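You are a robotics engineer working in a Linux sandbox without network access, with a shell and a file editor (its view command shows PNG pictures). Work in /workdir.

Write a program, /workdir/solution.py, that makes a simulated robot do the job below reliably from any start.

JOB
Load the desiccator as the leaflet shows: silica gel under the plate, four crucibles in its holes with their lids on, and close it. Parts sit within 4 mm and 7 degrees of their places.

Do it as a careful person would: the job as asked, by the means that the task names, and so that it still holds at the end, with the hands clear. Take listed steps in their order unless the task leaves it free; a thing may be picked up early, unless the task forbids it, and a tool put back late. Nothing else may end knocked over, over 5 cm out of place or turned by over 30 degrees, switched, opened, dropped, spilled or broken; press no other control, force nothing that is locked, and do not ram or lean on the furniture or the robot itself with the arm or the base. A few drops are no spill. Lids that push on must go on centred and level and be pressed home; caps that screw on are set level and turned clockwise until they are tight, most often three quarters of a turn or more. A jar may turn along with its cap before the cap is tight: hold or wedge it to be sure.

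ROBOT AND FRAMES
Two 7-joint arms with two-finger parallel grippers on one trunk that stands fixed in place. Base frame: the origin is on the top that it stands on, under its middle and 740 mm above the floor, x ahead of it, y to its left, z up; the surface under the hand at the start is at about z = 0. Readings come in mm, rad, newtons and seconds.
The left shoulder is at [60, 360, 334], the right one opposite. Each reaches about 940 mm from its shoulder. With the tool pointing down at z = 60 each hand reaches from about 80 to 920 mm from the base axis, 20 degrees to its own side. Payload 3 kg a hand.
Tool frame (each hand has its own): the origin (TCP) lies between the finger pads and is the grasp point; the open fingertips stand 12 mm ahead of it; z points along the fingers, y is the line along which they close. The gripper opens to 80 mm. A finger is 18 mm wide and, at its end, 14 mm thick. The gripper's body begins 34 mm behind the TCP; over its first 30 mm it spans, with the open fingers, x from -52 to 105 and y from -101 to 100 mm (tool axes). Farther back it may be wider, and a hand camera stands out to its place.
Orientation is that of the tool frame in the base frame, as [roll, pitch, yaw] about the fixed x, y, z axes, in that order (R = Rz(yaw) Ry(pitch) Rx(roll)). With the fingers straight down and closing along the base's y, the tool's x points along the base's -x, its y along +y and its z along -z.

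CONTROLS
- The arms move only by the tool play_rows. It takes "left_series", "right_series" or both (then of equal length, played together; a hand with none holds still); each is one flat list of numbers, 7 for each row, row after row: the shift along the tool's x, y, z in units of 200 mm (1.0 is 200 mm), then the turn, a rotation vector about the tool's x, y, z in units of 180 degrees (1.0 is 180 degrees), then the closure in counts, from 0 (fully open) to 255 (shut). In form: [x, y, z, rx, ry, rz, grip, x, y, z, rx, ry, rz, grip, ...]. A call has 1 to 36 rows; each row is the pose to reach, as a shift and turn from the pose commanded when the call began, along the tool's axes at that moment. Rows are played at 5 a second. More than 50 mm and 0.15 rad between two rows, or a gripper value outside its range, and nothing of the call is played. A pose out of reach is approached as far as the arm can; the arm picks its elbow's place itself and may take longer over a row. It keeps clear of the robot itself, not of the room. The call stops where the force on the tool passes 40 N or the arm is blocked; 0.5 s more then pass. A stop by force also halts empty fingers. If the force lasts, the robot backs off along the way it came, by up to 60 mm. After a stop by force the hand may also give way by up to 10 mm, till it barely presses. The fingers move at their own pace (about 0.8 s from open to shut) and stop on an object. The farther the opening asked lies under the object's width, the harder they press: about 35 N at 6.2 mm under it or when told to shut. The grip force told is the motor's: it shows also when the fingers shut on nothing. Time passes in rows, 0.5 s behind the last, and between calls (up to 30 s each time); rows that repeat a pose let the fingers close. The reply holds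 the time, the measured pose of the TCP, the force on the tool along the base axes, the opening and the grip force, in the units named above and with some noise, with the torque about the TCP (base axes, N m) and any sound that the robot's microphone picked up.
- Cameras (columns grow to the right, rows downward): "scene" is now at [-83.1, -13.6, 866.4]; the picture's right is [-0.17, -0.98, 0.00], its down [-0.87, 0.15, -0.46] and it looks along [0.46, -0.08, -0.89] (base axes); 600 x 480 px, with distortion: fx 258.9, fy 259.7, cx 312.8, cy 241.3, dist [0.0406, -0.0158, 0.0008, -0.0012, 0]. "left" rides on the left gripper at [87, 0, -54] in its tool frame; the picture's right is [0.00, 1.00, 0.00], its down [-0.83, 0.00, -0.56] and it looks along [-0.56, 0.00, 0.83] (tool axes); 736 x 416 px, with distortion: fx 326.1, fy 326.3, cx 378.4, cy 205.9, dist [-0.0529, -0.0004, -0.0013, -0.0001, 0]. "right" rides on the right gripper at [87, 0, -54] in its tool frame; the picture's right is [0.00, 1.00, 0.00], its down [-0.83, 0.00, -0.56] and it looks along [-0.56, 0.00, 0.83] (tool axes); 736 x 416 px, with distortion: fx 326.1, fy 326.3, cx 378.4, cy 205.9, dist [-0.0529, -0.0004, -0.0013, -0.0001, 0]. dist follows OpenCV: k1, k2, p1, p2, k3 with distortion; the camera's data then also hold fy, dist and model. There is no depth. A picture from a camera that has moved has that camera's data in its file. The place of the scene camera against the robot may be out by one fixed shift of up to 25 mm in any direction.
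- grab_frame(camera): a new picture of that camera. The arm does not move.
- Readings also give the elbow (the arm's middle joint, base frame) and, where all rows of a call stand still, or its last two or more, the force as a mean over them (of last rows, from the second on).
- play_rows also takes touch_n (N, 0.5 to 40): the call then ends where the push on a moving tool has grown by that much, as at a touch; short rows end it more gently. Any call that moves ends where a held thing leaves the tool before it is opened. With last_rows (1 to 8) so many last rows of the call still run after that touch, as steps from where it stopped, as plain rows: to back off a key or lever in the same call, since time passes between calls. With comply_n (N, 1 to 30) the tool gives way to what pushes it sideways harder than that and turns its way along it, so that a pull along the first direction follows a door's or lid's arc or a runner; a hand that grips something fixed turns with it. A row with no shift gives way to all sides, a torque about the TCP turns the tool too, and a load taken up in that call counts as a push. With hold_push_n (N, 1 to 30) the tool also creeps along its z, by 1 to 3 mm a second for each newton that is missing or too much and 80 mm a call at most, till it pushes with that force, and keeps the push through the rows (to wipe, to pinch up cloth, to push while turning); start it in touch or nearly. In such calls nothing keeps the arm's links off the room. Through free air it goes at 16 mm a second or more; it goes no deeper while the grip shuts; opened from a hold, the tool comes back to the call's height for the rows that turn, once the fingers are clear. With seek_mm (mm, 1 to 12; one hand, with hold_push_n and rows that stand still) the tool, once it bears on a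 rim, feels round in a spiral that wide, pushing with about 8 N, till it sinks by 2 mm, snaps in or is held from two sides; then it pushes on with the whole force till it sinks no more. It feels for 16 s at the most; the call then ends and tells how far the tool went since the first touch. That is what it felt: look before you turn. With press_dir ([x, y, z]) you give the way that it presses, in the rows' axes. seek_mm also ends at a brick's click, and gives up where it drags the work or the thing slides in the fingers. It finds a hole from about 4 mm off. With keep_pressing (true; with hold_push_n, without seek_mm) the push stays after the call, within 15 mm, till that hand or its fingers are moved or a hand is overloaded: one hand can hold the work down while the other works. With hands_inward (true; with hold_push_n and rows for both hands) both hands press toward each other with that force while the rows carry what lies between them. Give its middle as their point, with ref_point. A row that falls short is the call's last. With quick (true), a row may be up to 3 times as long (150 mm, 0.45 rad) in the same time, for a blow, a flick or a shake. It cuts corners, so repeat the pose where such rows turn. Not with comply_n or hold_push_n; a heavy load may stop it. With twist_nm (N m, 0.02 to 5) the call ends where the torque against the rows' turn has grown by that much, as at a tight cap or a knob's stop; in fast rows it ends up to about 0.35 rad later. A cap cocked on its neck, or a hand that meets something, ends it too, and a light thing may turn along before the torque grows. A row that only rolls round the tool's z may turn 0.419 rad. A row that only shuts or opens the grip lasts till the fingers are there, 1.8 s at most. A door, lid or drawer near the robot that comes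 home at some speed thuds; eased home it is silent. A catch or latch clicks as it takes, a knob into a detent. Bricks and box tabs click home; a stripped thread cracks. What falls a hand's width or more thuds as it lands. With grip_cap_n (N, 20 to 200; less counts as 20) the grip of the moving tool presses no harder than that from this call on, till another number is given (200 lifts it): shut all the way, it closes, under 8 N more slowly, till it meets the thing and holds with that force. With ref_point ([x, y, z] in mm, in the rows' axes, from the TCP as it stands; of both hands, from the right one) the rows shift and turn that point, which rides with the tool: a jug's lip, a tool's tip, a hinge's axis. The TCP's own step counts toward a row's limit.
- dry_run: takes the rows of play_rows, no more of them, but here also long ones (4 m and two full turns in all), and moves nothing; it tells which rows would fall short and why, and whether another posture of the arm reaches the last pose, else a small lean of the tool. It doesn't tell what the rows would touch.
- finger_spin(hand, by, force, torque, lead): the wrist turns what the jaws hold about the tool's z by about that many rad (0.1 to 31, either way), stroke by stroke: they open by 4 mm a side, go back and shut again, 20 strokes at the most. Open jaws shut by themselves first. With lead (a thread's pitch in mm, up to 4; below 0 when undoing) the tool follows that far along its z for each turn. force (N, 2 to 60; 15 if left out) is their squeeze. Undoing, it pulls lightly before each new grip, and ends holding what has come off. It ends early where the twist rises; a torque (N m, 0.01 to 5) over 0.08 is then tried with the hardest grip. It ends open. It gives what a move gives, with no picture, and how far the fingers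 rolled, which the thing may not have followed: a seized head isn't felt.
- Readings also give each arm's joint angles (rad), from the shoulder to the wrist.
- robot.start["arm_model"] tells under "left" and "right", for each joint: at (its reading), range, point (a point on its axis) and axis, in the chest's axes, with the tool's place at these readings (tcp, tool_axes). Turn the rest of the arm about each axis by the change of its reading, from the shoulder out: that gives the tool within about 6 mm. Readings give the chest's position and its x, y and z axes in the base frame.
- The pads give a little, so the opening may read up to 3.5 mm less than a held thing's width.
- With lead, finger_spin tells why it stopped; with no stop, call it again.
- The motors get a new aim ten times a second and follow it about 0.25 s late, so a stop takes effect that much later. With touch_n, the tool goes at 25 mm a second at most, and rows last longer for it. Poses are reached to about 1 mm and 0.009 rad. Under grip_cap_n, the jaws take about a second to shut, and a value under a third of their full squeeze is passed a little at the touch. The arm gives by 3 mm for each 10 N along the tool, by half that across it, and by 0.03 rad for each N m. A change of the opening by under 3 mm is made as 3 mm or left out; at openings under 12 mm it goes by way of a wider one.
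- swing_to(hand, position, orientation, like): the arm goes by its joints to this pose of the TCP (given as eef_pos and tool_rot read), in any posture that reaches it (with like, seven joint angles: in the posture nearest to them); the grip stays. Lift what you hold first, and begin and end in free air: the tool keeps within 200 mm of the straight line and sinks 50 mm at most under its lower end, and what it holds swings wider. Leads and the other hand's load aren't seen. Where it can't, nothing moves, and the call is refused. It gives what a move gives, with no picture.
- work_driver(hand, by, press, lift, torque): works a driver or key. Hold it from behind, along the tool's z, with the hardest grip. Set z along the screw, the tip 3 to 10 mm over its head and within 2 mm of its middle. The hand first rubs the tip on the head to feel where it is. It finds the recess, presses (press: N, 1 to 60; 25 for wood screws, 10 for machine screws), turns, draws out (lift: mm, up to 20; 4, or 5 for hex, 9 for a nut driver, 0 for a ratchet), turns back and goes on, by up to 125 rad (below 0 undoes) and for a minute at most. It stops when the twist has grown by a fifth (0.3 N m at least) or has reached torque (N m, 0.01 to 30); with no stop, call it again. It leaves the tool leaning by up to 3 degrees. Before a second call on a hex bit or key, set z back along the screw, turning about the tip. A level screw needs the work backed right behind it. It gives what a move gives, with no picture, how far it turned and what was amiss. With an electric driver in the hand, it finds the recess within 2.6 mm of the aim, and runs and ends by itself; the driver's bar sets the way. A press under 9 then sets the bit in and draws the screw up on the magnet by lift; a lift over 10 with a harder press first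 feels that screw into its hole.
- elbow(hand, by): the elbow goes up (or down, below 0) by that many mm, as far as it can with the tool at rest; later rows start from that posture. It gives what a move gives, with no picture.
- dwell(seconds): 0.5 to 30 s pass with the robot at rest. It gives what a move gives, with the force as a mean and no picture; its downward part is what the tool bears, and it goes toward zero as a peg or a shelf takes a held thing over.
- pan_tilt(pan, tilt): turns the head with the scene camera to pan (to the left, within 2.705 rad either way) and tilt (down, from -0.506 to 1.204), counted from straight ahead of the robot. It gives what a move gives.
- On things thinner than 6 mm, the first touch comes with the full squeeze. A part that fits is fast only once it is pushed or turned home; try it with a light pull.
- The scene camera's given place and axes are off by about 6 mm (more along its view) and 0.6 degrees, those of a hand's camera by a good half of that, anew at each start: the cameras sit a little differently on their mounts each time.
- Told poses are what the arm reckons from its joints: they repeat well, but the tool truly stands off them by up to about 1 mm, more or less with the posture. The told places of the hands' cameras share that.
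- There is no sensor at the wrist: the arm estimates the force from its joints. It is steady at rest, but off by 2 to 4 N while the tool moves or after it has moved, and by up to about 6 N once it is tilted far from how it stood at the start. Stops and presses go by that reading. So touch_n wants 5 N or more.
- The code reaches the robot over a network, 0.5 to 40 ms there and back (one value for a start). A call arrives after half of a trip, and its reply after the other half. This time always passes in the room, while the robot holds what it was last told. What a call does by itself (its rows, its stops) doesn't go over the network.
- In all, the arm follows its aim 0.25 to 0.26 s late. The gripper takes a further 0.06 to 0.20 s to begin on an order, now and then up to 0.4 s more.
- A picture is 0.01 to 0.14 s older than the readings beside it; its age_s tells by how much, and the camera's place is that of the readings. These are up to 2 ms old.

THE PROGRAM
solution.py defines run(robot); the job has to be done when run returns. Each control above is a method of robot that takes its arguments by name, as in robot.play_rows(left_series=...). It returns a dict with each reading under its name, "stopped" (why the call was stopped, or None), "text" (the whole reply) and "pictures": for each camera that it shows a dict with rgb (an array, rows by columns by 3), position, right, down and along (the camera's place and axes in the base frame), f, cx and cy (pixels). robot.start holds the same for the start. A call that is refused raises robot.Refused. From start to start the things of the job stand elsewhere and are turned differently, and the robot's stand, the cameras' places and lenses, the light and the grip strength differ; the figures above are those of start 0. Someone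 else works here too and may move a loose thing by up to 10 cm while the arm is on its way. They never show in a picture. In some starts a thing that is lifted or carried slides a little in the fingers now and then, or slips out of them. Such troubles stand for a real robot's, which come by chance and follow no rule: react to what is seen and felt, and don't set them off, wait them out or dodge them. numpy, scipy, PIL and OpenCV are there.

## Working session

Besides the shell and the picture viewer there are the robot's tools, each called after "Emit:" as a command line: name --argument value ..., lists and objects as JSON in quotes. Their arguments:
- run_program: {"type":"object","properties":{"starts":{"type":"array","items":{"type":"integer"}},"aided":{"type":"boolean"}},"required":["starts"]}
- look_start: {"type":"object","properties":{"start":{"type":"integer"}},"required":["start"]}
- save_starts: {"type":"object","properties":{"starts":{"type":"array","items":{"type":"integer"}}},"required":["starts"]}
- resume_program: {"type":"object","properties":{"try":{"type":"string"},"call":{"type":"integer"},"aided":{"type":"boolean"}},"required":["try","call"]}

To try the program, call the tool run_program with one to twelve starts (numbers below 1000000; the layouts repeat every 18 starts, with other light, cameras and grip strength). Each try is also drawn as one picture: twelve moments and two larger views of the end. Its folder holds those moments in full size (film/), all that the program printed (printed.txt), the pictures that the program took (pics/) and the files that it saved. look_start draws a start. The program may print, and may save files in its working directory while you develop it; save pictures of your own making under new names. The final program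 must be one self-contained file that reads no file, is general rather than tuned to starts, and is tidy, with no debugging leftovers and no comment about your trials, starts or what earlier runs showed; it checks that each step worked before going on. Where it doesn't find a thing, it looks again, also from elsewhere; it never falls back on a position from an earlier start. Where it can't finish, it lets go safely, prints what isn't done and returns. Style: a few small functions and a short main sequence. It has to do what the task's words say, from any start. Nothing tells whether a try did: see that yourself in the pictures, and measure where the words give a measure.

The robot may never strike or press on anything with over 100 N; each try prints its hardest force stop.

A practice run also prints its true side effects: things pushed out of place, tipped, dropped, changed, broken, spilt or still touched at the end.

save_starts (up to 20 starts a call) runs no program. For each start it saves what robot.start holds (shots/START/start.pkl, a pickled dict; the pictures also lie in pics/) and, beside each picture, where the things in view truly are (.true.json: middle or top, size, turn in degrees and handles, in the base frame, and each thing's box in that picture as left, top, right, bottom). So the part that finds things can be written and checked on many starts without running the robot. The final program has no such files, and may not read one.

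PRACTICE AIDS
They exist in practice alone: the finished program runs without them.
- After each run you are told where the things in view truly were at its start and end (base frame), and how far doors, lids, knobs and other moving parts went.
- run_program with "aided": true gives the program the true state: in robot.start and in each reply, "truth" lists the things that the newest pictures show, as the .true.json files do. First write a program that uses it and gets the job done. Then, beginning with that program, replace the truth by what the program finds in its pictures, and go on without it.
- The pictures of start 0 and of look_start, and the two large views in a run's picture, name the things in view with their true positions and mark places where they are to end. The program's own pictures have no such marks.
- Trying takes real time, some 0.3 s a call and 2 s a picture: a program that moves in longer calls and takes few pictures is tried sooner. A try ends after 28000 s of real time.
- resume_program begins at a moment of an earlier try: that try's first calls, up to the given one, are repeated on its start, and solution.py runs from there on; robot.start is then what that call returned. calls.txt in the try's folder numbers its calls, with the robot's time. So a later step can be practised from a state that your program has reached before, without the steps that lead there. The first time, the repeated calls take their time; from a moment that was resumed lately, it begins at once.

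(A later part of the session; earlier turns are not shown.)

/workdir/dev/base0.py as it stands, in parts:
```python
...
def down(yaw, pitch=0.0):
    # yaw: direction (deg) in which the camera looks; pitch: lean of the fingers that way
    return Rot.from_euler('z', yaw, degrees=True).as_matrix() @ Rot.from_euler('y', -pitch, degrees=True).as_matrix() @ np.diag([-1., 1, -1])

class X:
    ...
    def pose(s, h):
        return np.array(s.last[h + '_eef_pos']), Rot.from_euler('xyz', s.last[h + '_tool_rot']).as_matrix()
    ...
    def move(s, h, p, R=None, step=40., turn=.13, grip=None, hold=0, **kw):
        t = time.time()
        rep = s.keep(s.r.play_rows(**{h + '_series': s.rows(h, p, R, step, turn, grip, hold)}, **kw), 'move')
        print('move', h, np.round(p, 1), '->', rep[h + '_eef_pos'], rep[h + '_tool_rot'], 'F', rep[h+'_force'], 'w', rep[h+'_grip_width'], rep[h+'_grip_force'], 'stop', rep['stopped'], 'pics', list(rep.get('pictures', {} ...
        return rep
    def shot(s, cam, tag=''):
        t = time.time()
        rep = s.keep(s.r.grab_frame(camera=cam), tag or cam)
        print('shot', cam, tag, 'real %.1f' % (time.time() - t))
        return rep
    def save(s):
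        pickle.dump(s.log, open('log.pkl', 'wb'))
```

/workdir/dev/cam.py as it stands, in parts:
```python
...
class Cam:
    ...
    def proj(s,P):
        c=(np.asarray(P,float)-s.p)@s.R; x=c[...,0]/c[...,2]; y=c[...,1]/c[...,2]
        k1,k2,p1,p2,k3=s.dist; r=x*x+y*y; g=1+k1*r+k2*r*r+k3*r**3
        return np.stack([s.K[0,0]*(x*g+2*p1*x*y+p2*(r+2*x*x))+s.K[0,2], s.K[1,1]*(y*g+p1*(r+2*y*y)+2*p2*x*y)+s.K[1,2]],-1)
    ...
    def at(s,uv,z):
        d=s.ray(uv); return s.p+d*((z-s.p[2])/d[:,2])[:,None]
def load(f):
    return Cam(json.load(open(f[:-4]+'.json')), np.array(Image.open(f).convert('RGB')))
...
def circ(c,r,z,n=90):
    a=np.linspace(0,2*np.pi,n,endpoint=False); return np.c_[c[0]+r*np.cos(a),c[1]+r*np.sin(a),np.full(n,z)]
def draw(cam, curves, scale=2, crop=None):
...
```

View /tmp/a.png

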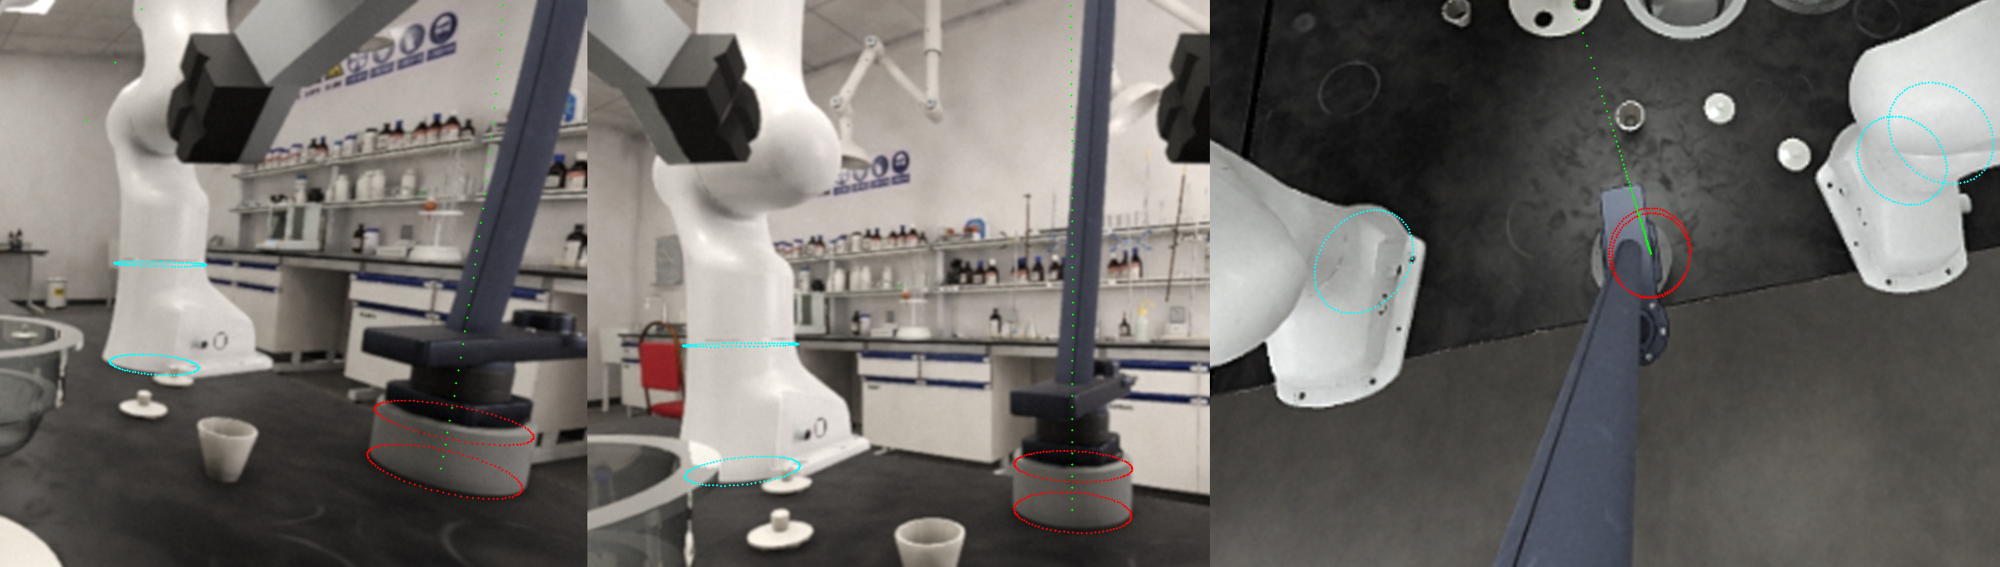

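```bash
cd /workdir; cat > /tmp/t.py <<'E'
import sys; sys.path.insert(0,'/workdir/dev')
from cam import *
from scipy.optimize import least_squares
from scipy.ndimage import map_coordinates, gaussian_filter
P='/workdir/runs/003_start0/pics/'
def snap(cam,c,r,z,sign,w=4,n=90):
    g=gaussian_filter(cam.rgb.astype(float).mean(2),.7)
    u=cam.proj(circ(c,r,z,n)); v=cam.proj(circ(c,r+1,z,n)); t=np.roll(u,-1,0)-np.roll(u,1,0); nn=np.c_[t[:,1],-t[:,0]]; nn/=np.linalg.norm(nn,axis=1)[:,None]; nn*=np.sign(((v-u)*nn).sum(1))[:,None]
    s=np.arange(-w,w+.01,.1); pts=u[:,None]+s[None,:,None]*nn[:,None]
    f=lambda p: map_coordinates(g,[p[...,1],p[...,0]],order=3,mode='nearest')
    d=(f(pts-.5*nn[:,None])-f(pts+.5*nn[:,None]))*sign
    k=d.argmax(1); ok=(d.max(1)>6)&(k>0)&(k<len(s)-1)
    return pts[np.arange(n),k][ok]
def fit(cam,c,r,z,sign,w=6):
    x=np.array([c[0],c[1],r],float)
    for ww in (w,w,3,2):
        e=cam.at(snap(cam,x[:2],x[2],z,sign,ww),z)[:,:2]
        o=least_squares(lambda p:np.linalg.norm(e-p[:2],axis=1)-p[2],x,loss='cauchy',f_scale=.3); x=o.x
    return x.round(1),len(e),np.median(abs(o.fun)).round(2)
c=load(P+'021_left.png'); c0=(409,69)
print('plate',[(z,fit(c,c0,74,z,1,12)) for z in (4,7)])
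for uv in [(311,149),(431,115),(451,217),(350,240)]:
    h=c.at(uv,7)[0]; f=fit(c,h,14,7,-1); print('hole',f)
c=load(P+'006_right.png'); c0=(354,-130)
print('flange',fit(c,c0,93,92,1,12),fit(c,c0,77,92,-1,12))
for z in (35,40,45,50): print('ledge',z,c.at([(268,150),(288,150),(468,150),(489,150),(378,256),(378,244)],z)[:,:2].round(0).tolist())
for z in (0,4,8): print('floor',z,c.at([(312,148),(445,148),(378,205),(378,87)],z)[:,:2].round(0).tolist())
c=load(P+'016_right.png'); c0=(417,-547)
print('clid',[(z,fit(c,c0,22,z,1,12)) for z in (5,8)], c.at([(356,327),(394,327),(375,342)],24).round(1))
c=load(P+'025_left.png'); c0=(465,332)
print('cruc',fit(c,c0,19.5,37,1,12),c.at([(370,213),(403,213),(386,203)],0).round(1))
c=load(P+'011_right.png'); c0=(401,-343)
print('dlid',[(z,c.at([(239,130),(516,130),(378,257),(261,130),(495,130)],z)[:,:2].round(0).tolist()) for z in (0,6)],c.at([(345,203),(409,203),(377,233)],75).round(1))
c=load(P+'021_left.png'); print('knob',c.at([(370,225),(405,225),(387,240)],47).round(1))
a=load(P+'029_left.png'); Image.fromarray(draw(a,[],4,(180,0,540,230))[::-1,::-1]).save('/tmp/a.png')
E
python3 /tmp/t.py
```

```text
plate [(4, (array([414.3,  72.2,  77.4]), 90, np.float64(0.09))), (7, (array([412.5,  72.2,  76. ]), 90, np.float64(0.09)))]
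hole (array([388.5,  30.3,  15.1]), 90, np.float64(0.06))
hole (array([370.1,  95.5,  15. ]), 90, np.float64(0.06))
hole (array([435.2, 114. ,  14.9]), 90, np.float64(0.07))
hole (array([453.9,  48.7,  14.9]), 90, np.float64(0.07))
flange (array([ 354.5, -129.2,   95.7]), 82, np.float64(0.14)) (array([ 354.1, -129.4,   77.3]), 90, np.float64(0.09))
ledge 35 [[338.0, -206.0], [338.0, -192.0], [338.0, -66.0], [338.0, -52.0], [437.0, -129.0], [423.0, -129.0]]
ledge 40 [[335.0, -204.0], [335.0, -191.0], [336.0, -68.0], [335.0, -53.0], [432.0, -129.0], [419.0, -129.0]]
ledge 45 [[333.0, -203.0], [333.0, -189.0], [333.0, -69.0], [333.0, -55.0], [428.0, -129.0], [415.0, -129.0]]
ledge 50 [[331.0, -201.0], [331.0, -188.0], [331.0, -71.0], [331.0, -57.0], [423.0, -129.0], [410.0, -129.0]]
floor 0 [[352.0, -183.0], [352.0, -75.0], [407.0, -129.0], [304.0, -129.0]]
floor 4 [[350.0, -182.0], [350.0, -76.0], [404.0, -129.0], [303.0, -129.0]]
floor 8 [[348.0, -181.0], [348.0, -77.0], [402.0, -129.0], [302.0, -129.0]]
clid [(5, (array([ 420.3, -547.1,   24.4]), 63, np.float64(0.25))), (8, (array([ 417.9, -547. ,   22.9]), 79, np.float64(0.06)))] [[ 414.6 -552.6   24. ]
 [ 414.7 -541.3   24. ]
 [ 422.3 -547.    24. ]]
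cruc (array([469.4, 335.3,  20.9]), 70, np.float64(0.12)) [[462.  328.6  -0. ]
 [462.  343.3   0. ]
 [456.7 335.7   0. ]]
dlid [(0, [[384.0, -438.0], [385.0, -247.0], [502.0, -343.0], [384.0, -423.0], [385.0, -262.0]]), (6, [[382.0, -435.0], [383.0, -250.0], [496.0, -343.0], [382.0, -420.0], [383.0, -264.0]])] [[ 395.1 -359.2   75. ]
 [ 395.3 -326.7   75. ]
 [ 414.7 -343.1   75. ]]
knob [[410.2  63.9  47. ]
 [410.2  81.1  47. ]
 [419.7  72.4  47. ]]
```

View /tmp/a.png

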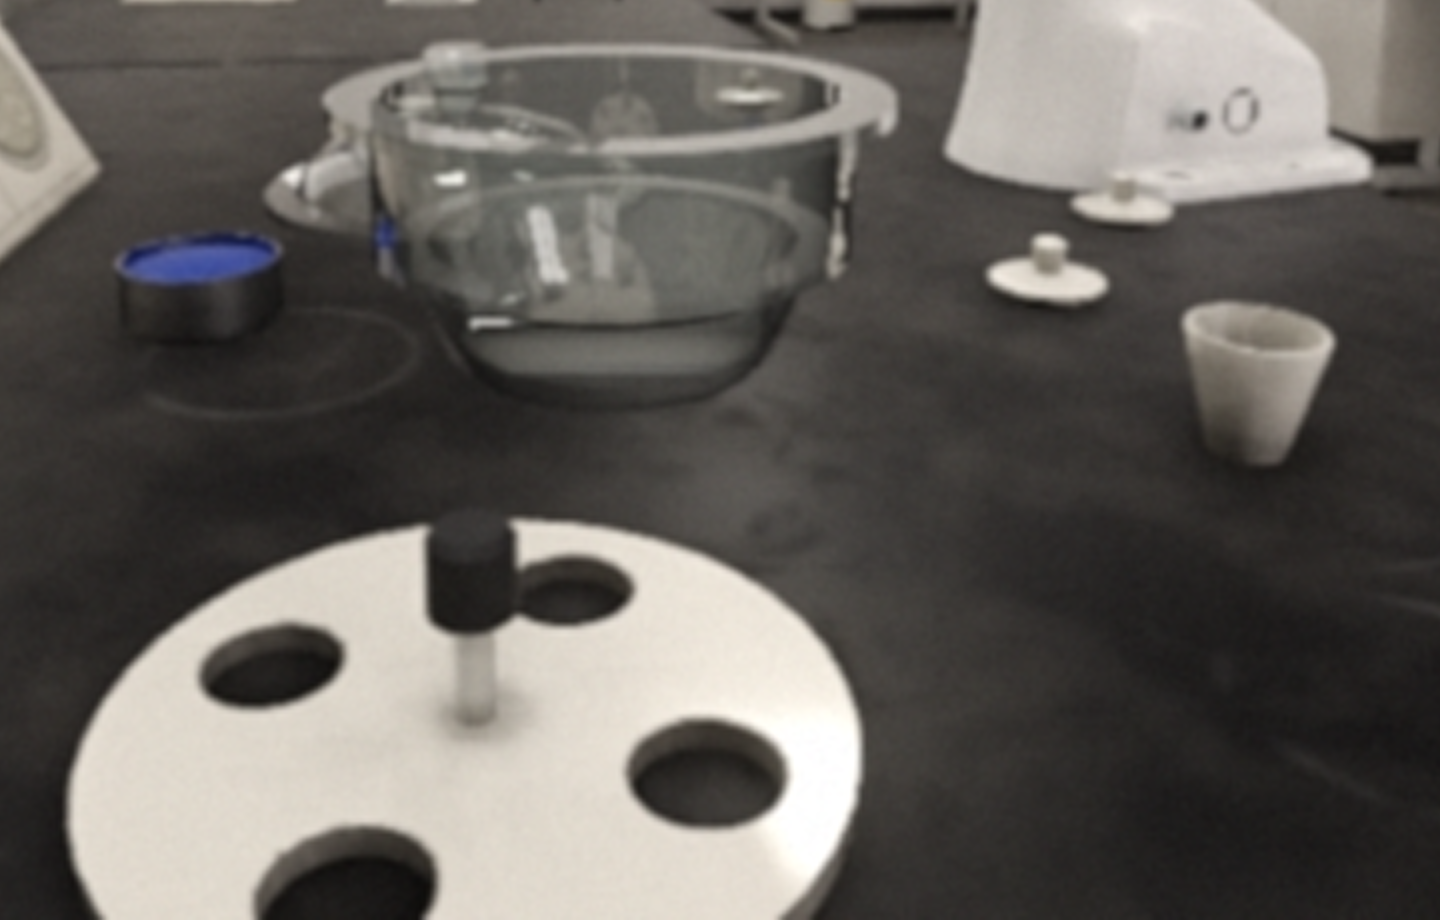

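```bash
cd /workdir; cat dev/base0.py > solution.py; cat >> solution.py <<'E'

def cnt(w): return int(round(255 * (1 - w / 80)))
def run(robot):
    x = X(robot)
    import builtins
    def truth(name, near):
        rep = robot.grab_frame(camera='scene'); T = rep['truth'] + x.shot(x.h)['truth']
        T = [t for t in T if t['name'] == name]
        t = min(T, key=lambda t: np.hypot(t['centre'][0] - near[0], t['centre'][1] - near[1]))
        print('   TRUE', t); return t
    def go(h, p, R=None, **k):
        x.h = h
        x.move(h, p, R, **k)
    def job(h, name, src, zg, wopen, dst, zp, yaw0, yaw1, wrel, high=170):
        go(h, [src[0], src[1], high], down(yaw0), grip=cnt(wopen)); x.shot(h, name + ' high')
        go(h, [src[0], src[1], zg + 45], down(yaw0)); x.shot(h, name + ' hover')
        go(h, [src[0], src[1], zg], down(yaw0), step=15)
        go(h, x.pose(h)[0], grip=255, hold=3, grip_cap_n=25); x.shot(h, name + ' gripped')
        go(h, [src[0], src[1], high], down(yaw0), step=25); truth(name, src)
        go(h, [dst[0], dst[1], high], down(yaw1), step=30)
        go(h, [dst[0], dst[1], high], down(yaw1)); x.shot(h, name + ' above')
        go(h, [dst[0], dst[1], zp + 15], down(yaw1), step=20); x.shot(h, name + ' near')
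        go(h, [dst[0], dst[1], zp - 12], down(yaw1), step=3, touch_n=6); truth(name, dst)
        go(h, x.pose(h)[0], grip=cnt(wrel), hold=3)
        go(h, [dst[0], dst[1], high], down(yaw1), step=20); return truth(name, dst)
    B = (367, -38)
    go('right', [350, -500, 300], down(0))
    go('left', [400, 200, 250], down(0))
    job('left', 'silica gel tin', (150, 70), 28, 80, B, 58, -20, -20, 70)
    t = job('left', 'porcelain plate', (463, 192), 42, 50, B, 82, 0, 0, 40)
    a = np.radians((t['yaw'] + 45) % 90 + 90 * np.arange(4)); H = np.array(t['centre'][:2]) + 47 * np.c_[np.cos(a), np.sin(a)]
    ang = lambda i: (np.degrees(a[i]) + 110) % 180 - 110
    job('left', 'crucible', (481, 349), 35, 56, H[0], 65, 0, ang(0), 48)
    job('left', 'crucible', (459, 417), 35, 56, H[1], 65, 60, ang(1), 48)
    job('left', 'crucible', (272, 312), 35, 56, H[2], 65, 0, ang(2), 48)
    job('left', 'crucible', (188, 157), 35, 56, H[3], 65, -40, ang(3), 48)
    go('left', [350, 450, 300], down(0))
    go('right', [350, -200, 250], down(0))
    ang = lambda i: (np.degrees(a[i]) + 70) % 180 - 70
    job('right', 'crucible lid', (178, -99), 24, 40, H[0], 86, 0, ang(0), 26)
    job('right', 'crucible lid', (322, -263), 24, 40, H[1], 86, 0, ang(1), 26)
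    job('right', 'crucible lid', (304, -482), 24, 40, H[2], 86, 0, ang(2), 26)
    job('right', 'desiccator lid', (455, -265), 70, 70, B, 162, 0, 0, 60, high=210)
    x.save()
E
```

```text
(no output)
```

Emit:
run_program --starts '[1]' --aided true

```text
start 1: the program ran to its end; ended at 211 s after 224 calls; force stops 1, the hardest at 40 N; side effects: none; picture: runs/005_start1/film.png
truly, at the start (base frame, mm): glass desiccator middle [367.0, -38.0, 46.0], turned 97.0 degrees; silica gel tin middle [150.0, 70.0, 12.0], turned 70.0 degrees; porcelain plate middle [463.0, 192.0, 24.0], turned 123.0 degrees; crucible middle [188.0, 157.0, 19.0], turned 2.0 degrees; crucible lid middle [178.0, -99.0, 12.0], turned -138.0 degrees; crucible middle [272.0, 312.0, 19.0], turned -144.0 degrees; crucible lid middle [304.0, -482.0, 12.0], turned -14.0 degrees; crucible middle [481.0, 349.0, 19.0], turned 78.0 degrees; crucible lid middle [198.0, -270.0, 12.0], turned 66.0 degrees; crucible middle [459.0, 417.0, 19.0], turned -11.0 degrees; crucible lid middle [322.0, -263.0, 12.0], turned -85.0 degrees; desiccator lid middle [455.0, -265.0, 38.0], turned 90.0 degrees; leaflet middle [695.0, -118.0, 133.0], turned -86.0 degrees; bottle cap middle [925.0, -492.0, 197.0], turned -102.0 degrees; reagent bottle middle [925.0, -492.0, 139.0], turned -102.0 degrees
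truly, at the end (base frame, mm): glass desiccator middle [367.0, -38.0, 46.0], turned 96.0 degrees; porcelain plate middle [369.0, -38.0, 66.0], turned 125.0 degrees; crucible middle [188.0, 157.0, 19.0], turned 2.0 degrees; crucible lid middle [376.0, 8.0, 75.0], turned -59.0 degrees; crucible middle [272.0, 312.0, 19.0], turned -144.0 degrees; crucible middle [377.0, 8.0, 51.0], turned -21.0 degrees; crucible lid middle [198.0, -270.0, 12.0], turned 66.0 degrees; crucible middle [323.0, -30.0, 50.0], turned -78.0 degrees; crucible lid middle [320.0, -29.0, 75.0], turned -95.0 degrees; desiccator lid middle [368.0, -38.0, 130.0], turned 90.0 degrees; leaflet middle [695.0, -118.0, 133.0], turned -86.0 degrees
p_z': [62.0, 87.0]}
move right [ 455 -265  210] -> [455.5, -265.1, 209.8] [3.138, -0.003, 3.14] F [-1.2, 0.5, -1.1] w 70.1 0.1 stop None pics [] clock 194.9 real 1.6
shot right desiccator lid high real 0.6
move right [ 455 -265  115] -> [455.3, -264.8, 114.5] [-3.142, 0.0, -3.14] F [0.9, 0.6, 0.8] w 70.1 0.0 stop None pics [] clock 196.0 real 1.0
shot right desiccator lid hover real 0.7
move right [ 455 -265   70] -> [454.7, -265.7, 70.2] [-3.14, 0.002, -3.14] F [-1.4, 1.0, -0.1] w 70.1 0.1 stop None pics [] clock 197.2 real 0.8
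move right [ 454.7 -265.7   70.2] -> [455.0, -265.4, 70.1] [-3.142, 0.002, -3.14] F [-1.6, 0.4, -0.1] w 33.7 25.9 stop None pics [] clock 199.7 real 2.6
shot right desiccator lid gripped real 0.7
move right [ 455 -265  210] -> [454.9, -263.9, 210.5] [-3.14, 0.002, -3.14] F [-2.6, 0.3, -4.9] w 33.7 26.8 stop None pics [] clock 201.5 real 2.1
shot right  real 0.6
   TRUE {'name': 'desiccator lid', 'centre': [455.0, -264.0, 178.0], 'size': [184.0, 184.0, 75.0], 'yaw': 90.0, 'tilt': 0, 'foot_top_z': [140.0, 215.0]}
move right [367 -38 210] -> [368.1, -38.1, 209.5] [-3.14, -0.007, 3.138] F [-0.8, -0.1, -5.9] w 33.7 25.8 stop None pics [] clock 203.9 real 2.5
move right [367 -38 210] -> [367.0, -38.4, 210.1] [-3.14, 0.002, 3.138] F [-0.4, 0.2, -5.8] w 33.7 26.2 stop None pics [] clock 204.6 real 0.8
shot right desiccator lid above real 0.6
move right [367 -38 177] -> [367.2, -38.1, 176.6] [-3.14, 0.002, -3.136] F [-0.4, 0.4, -5.2] w 33.7 26.7 stop None pics [] clock 205.6 real 1.0
shot right desiccator lid near real 0.6
move right [367 -38 150] -> [367.2, -38.0, 162.0] [-3.141, 0.002, -3.136] F [0.3, 2.2, -4.2] w 33.7 26.3 stop stopped in row 7 (right hand): the force on the tool changed by as much as was asked; the commanded pose now lies on the row's line, as far along as the tool got pics [] clock 207.6 real 3.0
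shot right  real 0.6
   TRUE {'name': 'desiccator lid', 'centre': [368.0, -38.0, 130.0], 'size': [184.0, 184.0, 75.0], 'yaw': 90.0, 'tilt': 0, 'foot_top_z': [92.0, 167.0]}
move right [367.2 -38.  162. ] -> [367.2, -38.0, 161.9] [-3.141, 0.002, -3.136] F [0.2, 2.3, 0.7] w 59.8 0.1 stop None pics [] clock 209.4 real 2.2
move right [367 -38 210] -> [367.3, -38.0, 210.4] [3.141, 0.002, 3.138] F [-1.7, -0.1, 0.6] w 59.8 0.2 stop None pics [] clock 210.5 real 0.7
shot right  real 0.5
   TRUE {'name': 'desiccator lid', 'centre': [368.0, -38.0, 130.0], 'size': [184.0, 184.0, 75.0], 'yaw': 90.0, 'tilt': 0, 'foot_top_z': [92.0, 167.0]}
```

```bash
cd /workdir; grep -v '^shot' runs/005_start1/printed.txt | sed -e "s/ pics .*//; s/the force on the tool changed.*/TOUCH/; s/'size.*'yaw'/yaw/; s/ stop None//; s/move //; s/'name': //; s/'//g; s/\] \[-\?3.1[^]]*\]/]/" | grep -E 'TRUE|stop|w [0-9.]+ [1-9][0-9]' | cut -c1-210 | head -90
```

```text
left [150.2  69.3  27.4] -> [150.2, 69.6, 27.9] F [-0.7, 0.4, 3.9] w 57.0 24.3
left [150  70 170] -> [149.9, 69.5, 169.2] F [1.0, -0.6, -1.6] w 57.0 24.7
   TRUE {silica gel tin, centre: [149.0, 70.0, 154.0], yaw: 70.0, tilt: 1, foot_top_z: [142.0, 165.0]}
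left [367 -38 170] -> [367.8, -37.4, 170.4] F [0.0, -0.8, 0.0] w 57.0 24.5
left [367 -38 170] -> [366.5, -38.1, 170.1] F [0.6, -0.5, -0.5] w 57.0 24.7
left [367 -38  73] -> [366.7, -38.9, 72.6] F [0.2, -0.8, 0.8] w 57.0 24.8
left [367 -38  46] -> [366.8, -38.5, 58.4] F [-0.1, 0.0, -1.5] w 57.0 25.3 stop stopped in row 8 (left hand): the force on the tool passed its limit at 40 N (the readings are from after the stop); the commanded
   TRUE {silica gel tin, centre: [366.0, -38.0, 42.0], yaw: 70.0, tilt: 1, foot_top_z: [30.0, 54.0]}
   TRUE {silica gel tin, centre: [365.0, -39.0, 18.0], yaw: 70.0, tilt: 0, foot_top_z: [6.0, 29.0]}
left [463.3 192.   41.9] -> [463.2, 192.3, 41.9] F [1.3, 0.3, 0.0] w 17.6 24.5
left [463 192 170] -> [462.5, 191.4, 170.1] F [1.0, -0.7, -2.5] w 17.6 24.3
   TRUE {porcelain plate, centre: [462.0, 191.0, 152.0], yaw: 124.0, tilt: 0, foot_top_z: [128.0, 176.0]}
left [367 -38 170] -> [367.7, -37.3, 170.4] F [0.9, -0.5, -4.2] w 17.6 24.5
left [367 -38 170] -> [367.4, -38.9, 170.1] F [0.6, -0.2, -2.5] w 17.6 24.7
left [367 -38  97] -> [366.2, -37.9, 96.7] F [2.3, -0.8, -2.8] w 17.6 24.3
left [367 -38  70] -> [366.5, -37.9, 83.7] F [0.2, -1.4, -3.7] w 17.6 24.4 stop stopped in row 7 (left hand): TOUCH
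   TRUE {porcelain plate, centre: [366.0, -38.0, 66.0], yaw: 124.0, tilt: 0, foot_top_z: [42.0, 89.0]}
   TRUE {porcelain plate, centre: [366.0, -38.0, 66.0], yaw: 124.0, tilt: 0, foot_top_z: [42.0, 89.0]}
left [480.3 349.6  34.6] -> [480.0, 349.1, 34.5] F [0.6, -1.3, -1.0] w 38.6 25.4
left [481 349 170] -> [481.0, 348.0, 171.3] F [1.2, -1.5, -0.4] w 38.6 25.1
   TRUE {crucible, centre: [482.0, 349.0, 155.0], yaw: 78.0, tilt: 0, foot_top_z: [137.0, 174.0]}
left [375.    8.1 170. ] -> [375.0, 8.1, 169.8] F [0.6, -1.2, -1.2] w 38.6 25.1
left [375.    8.1 170. ] -> [375.2, 8.5, 169.6] F [1.4, -1.2, -0.7] w 38.6 24.7
left [375.    8.1  80. ] -> [375.7, 8.1, 79.7] F [0.3, -0.2, -0.5] w 38.6 25.1
left [375.    8.1  53. ] -> [375.1, 8.2, 66.7] F [-0.6, -1.1, 0.3] w 38.6 25.1 stop stopped in row 6 (left hand): TOUCH
   TRUE {crucible, centre: [375.0, 7.0, 51.0], yaw: -23.0, tilt: 0, foot_top_z: [32.0, 69.0]}
   TRUE {crucible, centre: [375.0, 7.0, 51.0], yaw: -23.0, tilt: 0, foot_top_z: [32.0, 69.0]}
left [459.3 416.5  35.2] -> [458.4, 416.6, 35.3] F [1.4, -0.6, 0.8] w 38.6 24.8
left [459 417 170] -> [459.0, 418.2, 171.4] F [0.8, -0.9, -2.1] w 38.6 25.1
   TRUE {crucible, centre: [459.0, 418.0, 154.0], yaw: -11.0, tilt: 1, foot_top_z: [136.0, 173.0]}
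left [319.9 -29.  170. ] -> [320.8, -30.0, 170.7] F [-0.1, -0.5, -1.1] w 38.6 24.5
left [319.9 -29.  170. ] -> [320.3, -28.7, 170.2] F [1.3, -1.0, -0.2] w 38.6 25.0
left [319.9 -29.   80. ] -> [319.5, -29.1, 78.8] F [1.5, -0.8, -0.3] w 38.6 24.2
left [319.9 -29.   53. ] -> [319.9, -28.8, 67.3] F [0.2, -0.2, 0.0] w 38.6 25.1 stop stopped in row 6 (left hand): TOUCH
   TRUE {crucible, centre: [320.0, -29.0, 51.0], yaw: -82.0, tilt: 0, foot_top_z: [32.0, 69.0]}
   TRUE {crucible, centre: [320.0, -28.0, 51.0], yaw: -82.0, tilt: 0, foot_top_z: [32.0, 69.0]}
left [284.6 243.5 163.1] -> [284.6, 243.5, 163.0] F [0.3, -0.6, -0.3] w 0.0 12.1
left [272 312 170] -> [284.9, 246.0, 164.3] F [1.0, -1.3, -0.4] w 0.0 12.0
   TRUE {crucible, centre: [272.0, 312.0, 19.0], yaw: -144.0, tilt: 0, foot_top_z: [0.0, 37.0]}
left [357.  -84.1 170. ] -> [309.1, 138.7, 165.8] F [0.7, -1.2, -0.6] w 0.0 12.6
left [357.  -84.1 170. ] -> [356.2, -85.0, 168.7] F [0.7, -0.6, -0.1] w 0.0 12.1
left [357.  -84.1  80. ] -> [357.2, -84.4, 80.4] F [0.1, -1.2, 0.7] w 0.0 12.7
left [357.  -84.1  53. ] -> [357.2, -83.6, 61.8] F [-0.9, -2.0, 0.8] w 0.0 12.5 stop stopped in row 9 (left hand): TOUCH
   TRUE {crucible, centre: [320.0, -28.0, 51.0], yaw: -82.0, tilt: 0, foot_top_z: [32.0, 69.0]}
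   TRUE {crucible, centre: [322.0, -31.0, 51.0], yaw: -80.0, tilt: 0, foot_top_z: [32.0, 69.0]}
left [195.5 145.2 155.5] -> [195.5, 145.4, 155.3] F [-0.1, -0.3, 1.1] w 0.0 25.2
left [188 157 170] -> [195.6, 146.5, 158.1] F [-0.7, -0.7, -0.4] w 0.0 24.9
   TRUE {crucible, centre: [188.0, 157.0, 19.0], yaw: 2.0, tilt: 0, foot_top_z: [0.0, 37.0]}
left [412.1 -47.  170. ] -> [281.7, 68.5, 162.1] F [1.3, -1.3, 0.8] w 0.0 25.0
left [412.1 -47.  170. ] -> [412.0, -47.5, 170.3] F [0.7, -0.1, -0.3] w 0.0 25.4
left [412.1 -47.   80. ] -> [412.3, -47.0, 79.7] F [0.9, -2.0, 0.9] w 0.0 25.5
left [412.1 -47.   53. ] -> [412.5, -47.5, 60.5] F [1.4, -0.5, 0.8] w 0.0 25.3 stop stopped in row 9 (left hand): TOUCH
   TRUE {crucible, centre: [377.0, 7.0, 51.0], yaw: -22.0, tilt: 0, foot_top_z: [32.0, 69.0]}
   TRUE {crucible, centre: [377.0, 8.0, 51.0], yaw: -22.0, tilt: 0, foot_top_z: [32.0, 69.0]}
right [177.  -99.1  24.1] -> [176.9, -99.1, 24.0] F [0.7, 0.8, 0.9] w 10.9 21.5
right [178 -99 170] -> [177.8, -99.2, 169.2] F [1.0, 1.0, 0.2] w 10.9 21.0
   TRUE {crucible lid, centre: [179.0, -99.0, 157.0], yaw: -138.0, tilt: 1, foot_top_z: [145.0, 169.0]}
right [375.    8.1 170. ] -> [374.8, 9.5, 171.1] F [0.2, 1.8, -0.4] w 10.9 21.6
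right [375.    8.1 170. ] -> [375.7, 7.8, 169.8] F [-0.2, 0.9, 0.2] w 10.9 20.8
right [375.    8.1 101. ] -> [374.6, 7.7, 99.9] F [-0.9, 1.6, 0.6] w 10.9 21.4
right [375.    8.1  74. ] -> [375.4, 8.2, 87.1] F [0.7, 0.3, -0.2] w 10.9 21.3 stop stopped in row 7 (right hand): TOUCH
   TRUE {crucible lid, centre: [376.0, 8.0, 75.0], yaw: -59.0, tilt: 0, foot_top_z: [63.0, 87.0]}
   TRUE {crucible lid, centre: [376.0, 8.0, 75.0], yaw: -59.0, tilt: 0, foot_top_z: [63.0, 87.0]}
right [ 322.6 -263.1   24.4] -> [322.5, -263.1, 24.3] F [0.7, 1.1, 1.5] w 10.8 22.1
right [ 322 -263  170] -> [321.6, -262.6, 169.9] F [-0.6, 0.6, 1.4] w 10.8 22.1
   TRUE {crucible lid, centre: [321.0, -262.0, 157.0], yaw: -85.0, tilt: 0, foot_top_z: [146.0, 169.0]}
right [319.9 -29.  170. ] -> [320.8, -28.7, 169.4] F [-0.8, -1.4, 0.3] w 10.8 21.7
right [319.9 -29.  170. ] -> [320.3, -28.7, 170.0] F [-1.0, -0.8, 0.1] w 10.8 22.4
right [319.9 -29.  101. ] -> [318.9, -30.0, 100.5] F [-0.5, -1.5, 1.0] w 10.8 21.7
right [319.9 -29.   74. ] -> [319.9, -29.4, 86.8] F [-1.6, -0.5, 2.4] w 10.8 22.0 stop stopped in row 7 (right hand): TOUCH
   TRUE {crucible lid, centre: [320.0, -29.0, 74.0], yaw: -95.0, tilt: 2, foot_top_z: [62.0, 87.0]}
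   TRUE {crucible lid, centre: [320.0, -29.0, 75.0], yaw: -95.0, tilt: 2, foot_top_z: [62.0, 87.0]}
   TRUE {crucible lid, centre: [304.0, -482.0, 12.0], yaw: -14.0, tilt: 0, foot_top_z: [0.0, 24.0]}
   TRUE {crucible lid, centre: [320.0, -29.0, 75.0], yaw: -95.0, tilt: 2, foot_top_z: [62.0, 87.0]}
   TRUE {crucible lid, centre: [320.0, -29.0, 75.0], yaw: -95.0, tilt: 2, foot_top_z: [62.0, 87.0]}
right [ 454.7 -265.7   70.2] -> [455.0, -265.4, 70.1] F [-1.6, 0.4, -0.1] w 33.7 25.9
right [ 455 -265  210] -> [454.9, -263.9, 210.5] F [-2.6, 0.3, -4.9] w 33.7 26.8
   TRUE {desiccator lid, centre: [455.0, -264.0, 178.0], yaw: 90.0, tilt: 0, foot_top_z: [140.0, 215.0]}
right [367 -38 210] -> [368.1, -38.1, 209.5] F [-0.8, -0.1, -5.9] w 33.7 25.8
right [367 -38 210] -> [367.0, -38.4, 210.1] F [-0.4, 0.2, -5.8] w 33.7 26.2
right [367 -38 177] -> [367.2, -38.1, 176.6] F [-0.4, 0.4, -5.2] w 33.7 26.7
right [367 -38 150] -> [367.2, -38.0, 162.0] F [0.3, 2.2, -4.2] w 33.7 26.3 stop stopped in row 7 (right hand): TOUCH
   TRUE {desiccator lid, centre: [368.0, -38.0, 130.0], yaw: 90.0, tilt: 0, foot_top_z: [92.0, 167.0]}
   TRUE {desiccator lid, centre: [368.0, -38.0, 130.0], yaw: 90.0, tilt: 0, foot_top_z: [92.0, 167.0]}
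```

View /workdir/runs/005_start1/film.png

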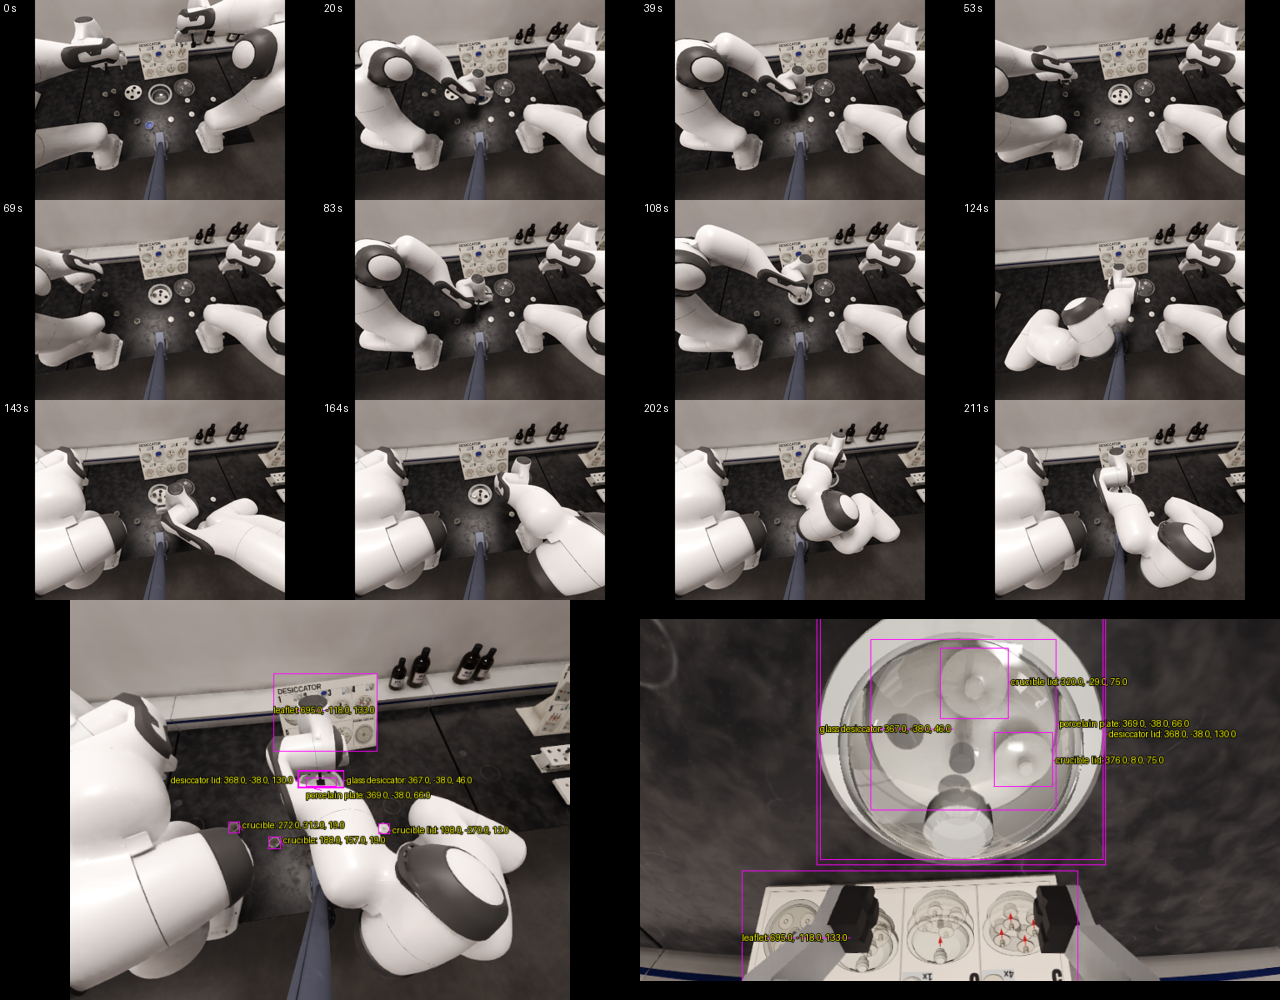

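```bash
cd /workdir; cat > /tmp/t.py <<'E'
import pickle,sys
from PIL import Image, ImageDraw
L=pickle.load(open('/workdir/runs/005_start1/log.pkl','rb'))
S=[(t,r) for t,r in L if r.get('pictures')]
print([(i,t) for i,(t,r) in enumerate(S)][:40], len(S))
def M(idx,out):
    W=Image.new('RGB',(460*4,416*((len(idx)+3)//4)))
    for k,i in enumerate(idx):
        t,r=S[i]; im=Image.fromarray(list(r['pictures'].values())[0]['rgb']).crop((148,0,608,416)); ImageDraw.Draw(im).text((3,3),f'{i} {t}',fill=(255,255,0)); W.paste(im,((k%4)*460,(k//4)*416))
    W.save(out)
M([1,2,4,5,7,10,12,13,15,18,28,29,31,52,53,55],'/tmp/a.png')
E
python3 /tmp/t.py | cut -c1-300
```

```text
[(0, 'silica gel tin high'), (1, 'silica gel tin hover'), (2, 'silica gel tin gripped'), (3, 'left'), (4, 'silica gel tin above'), (5, 'silica gel tin near'), (6, 'left'), (7, 'left'), (8, 'porcelain plate high'), (9, 'porcelain plate hover'), (10, 'porcelain plate gripped'), (11, 'left'), (12, 'por
```

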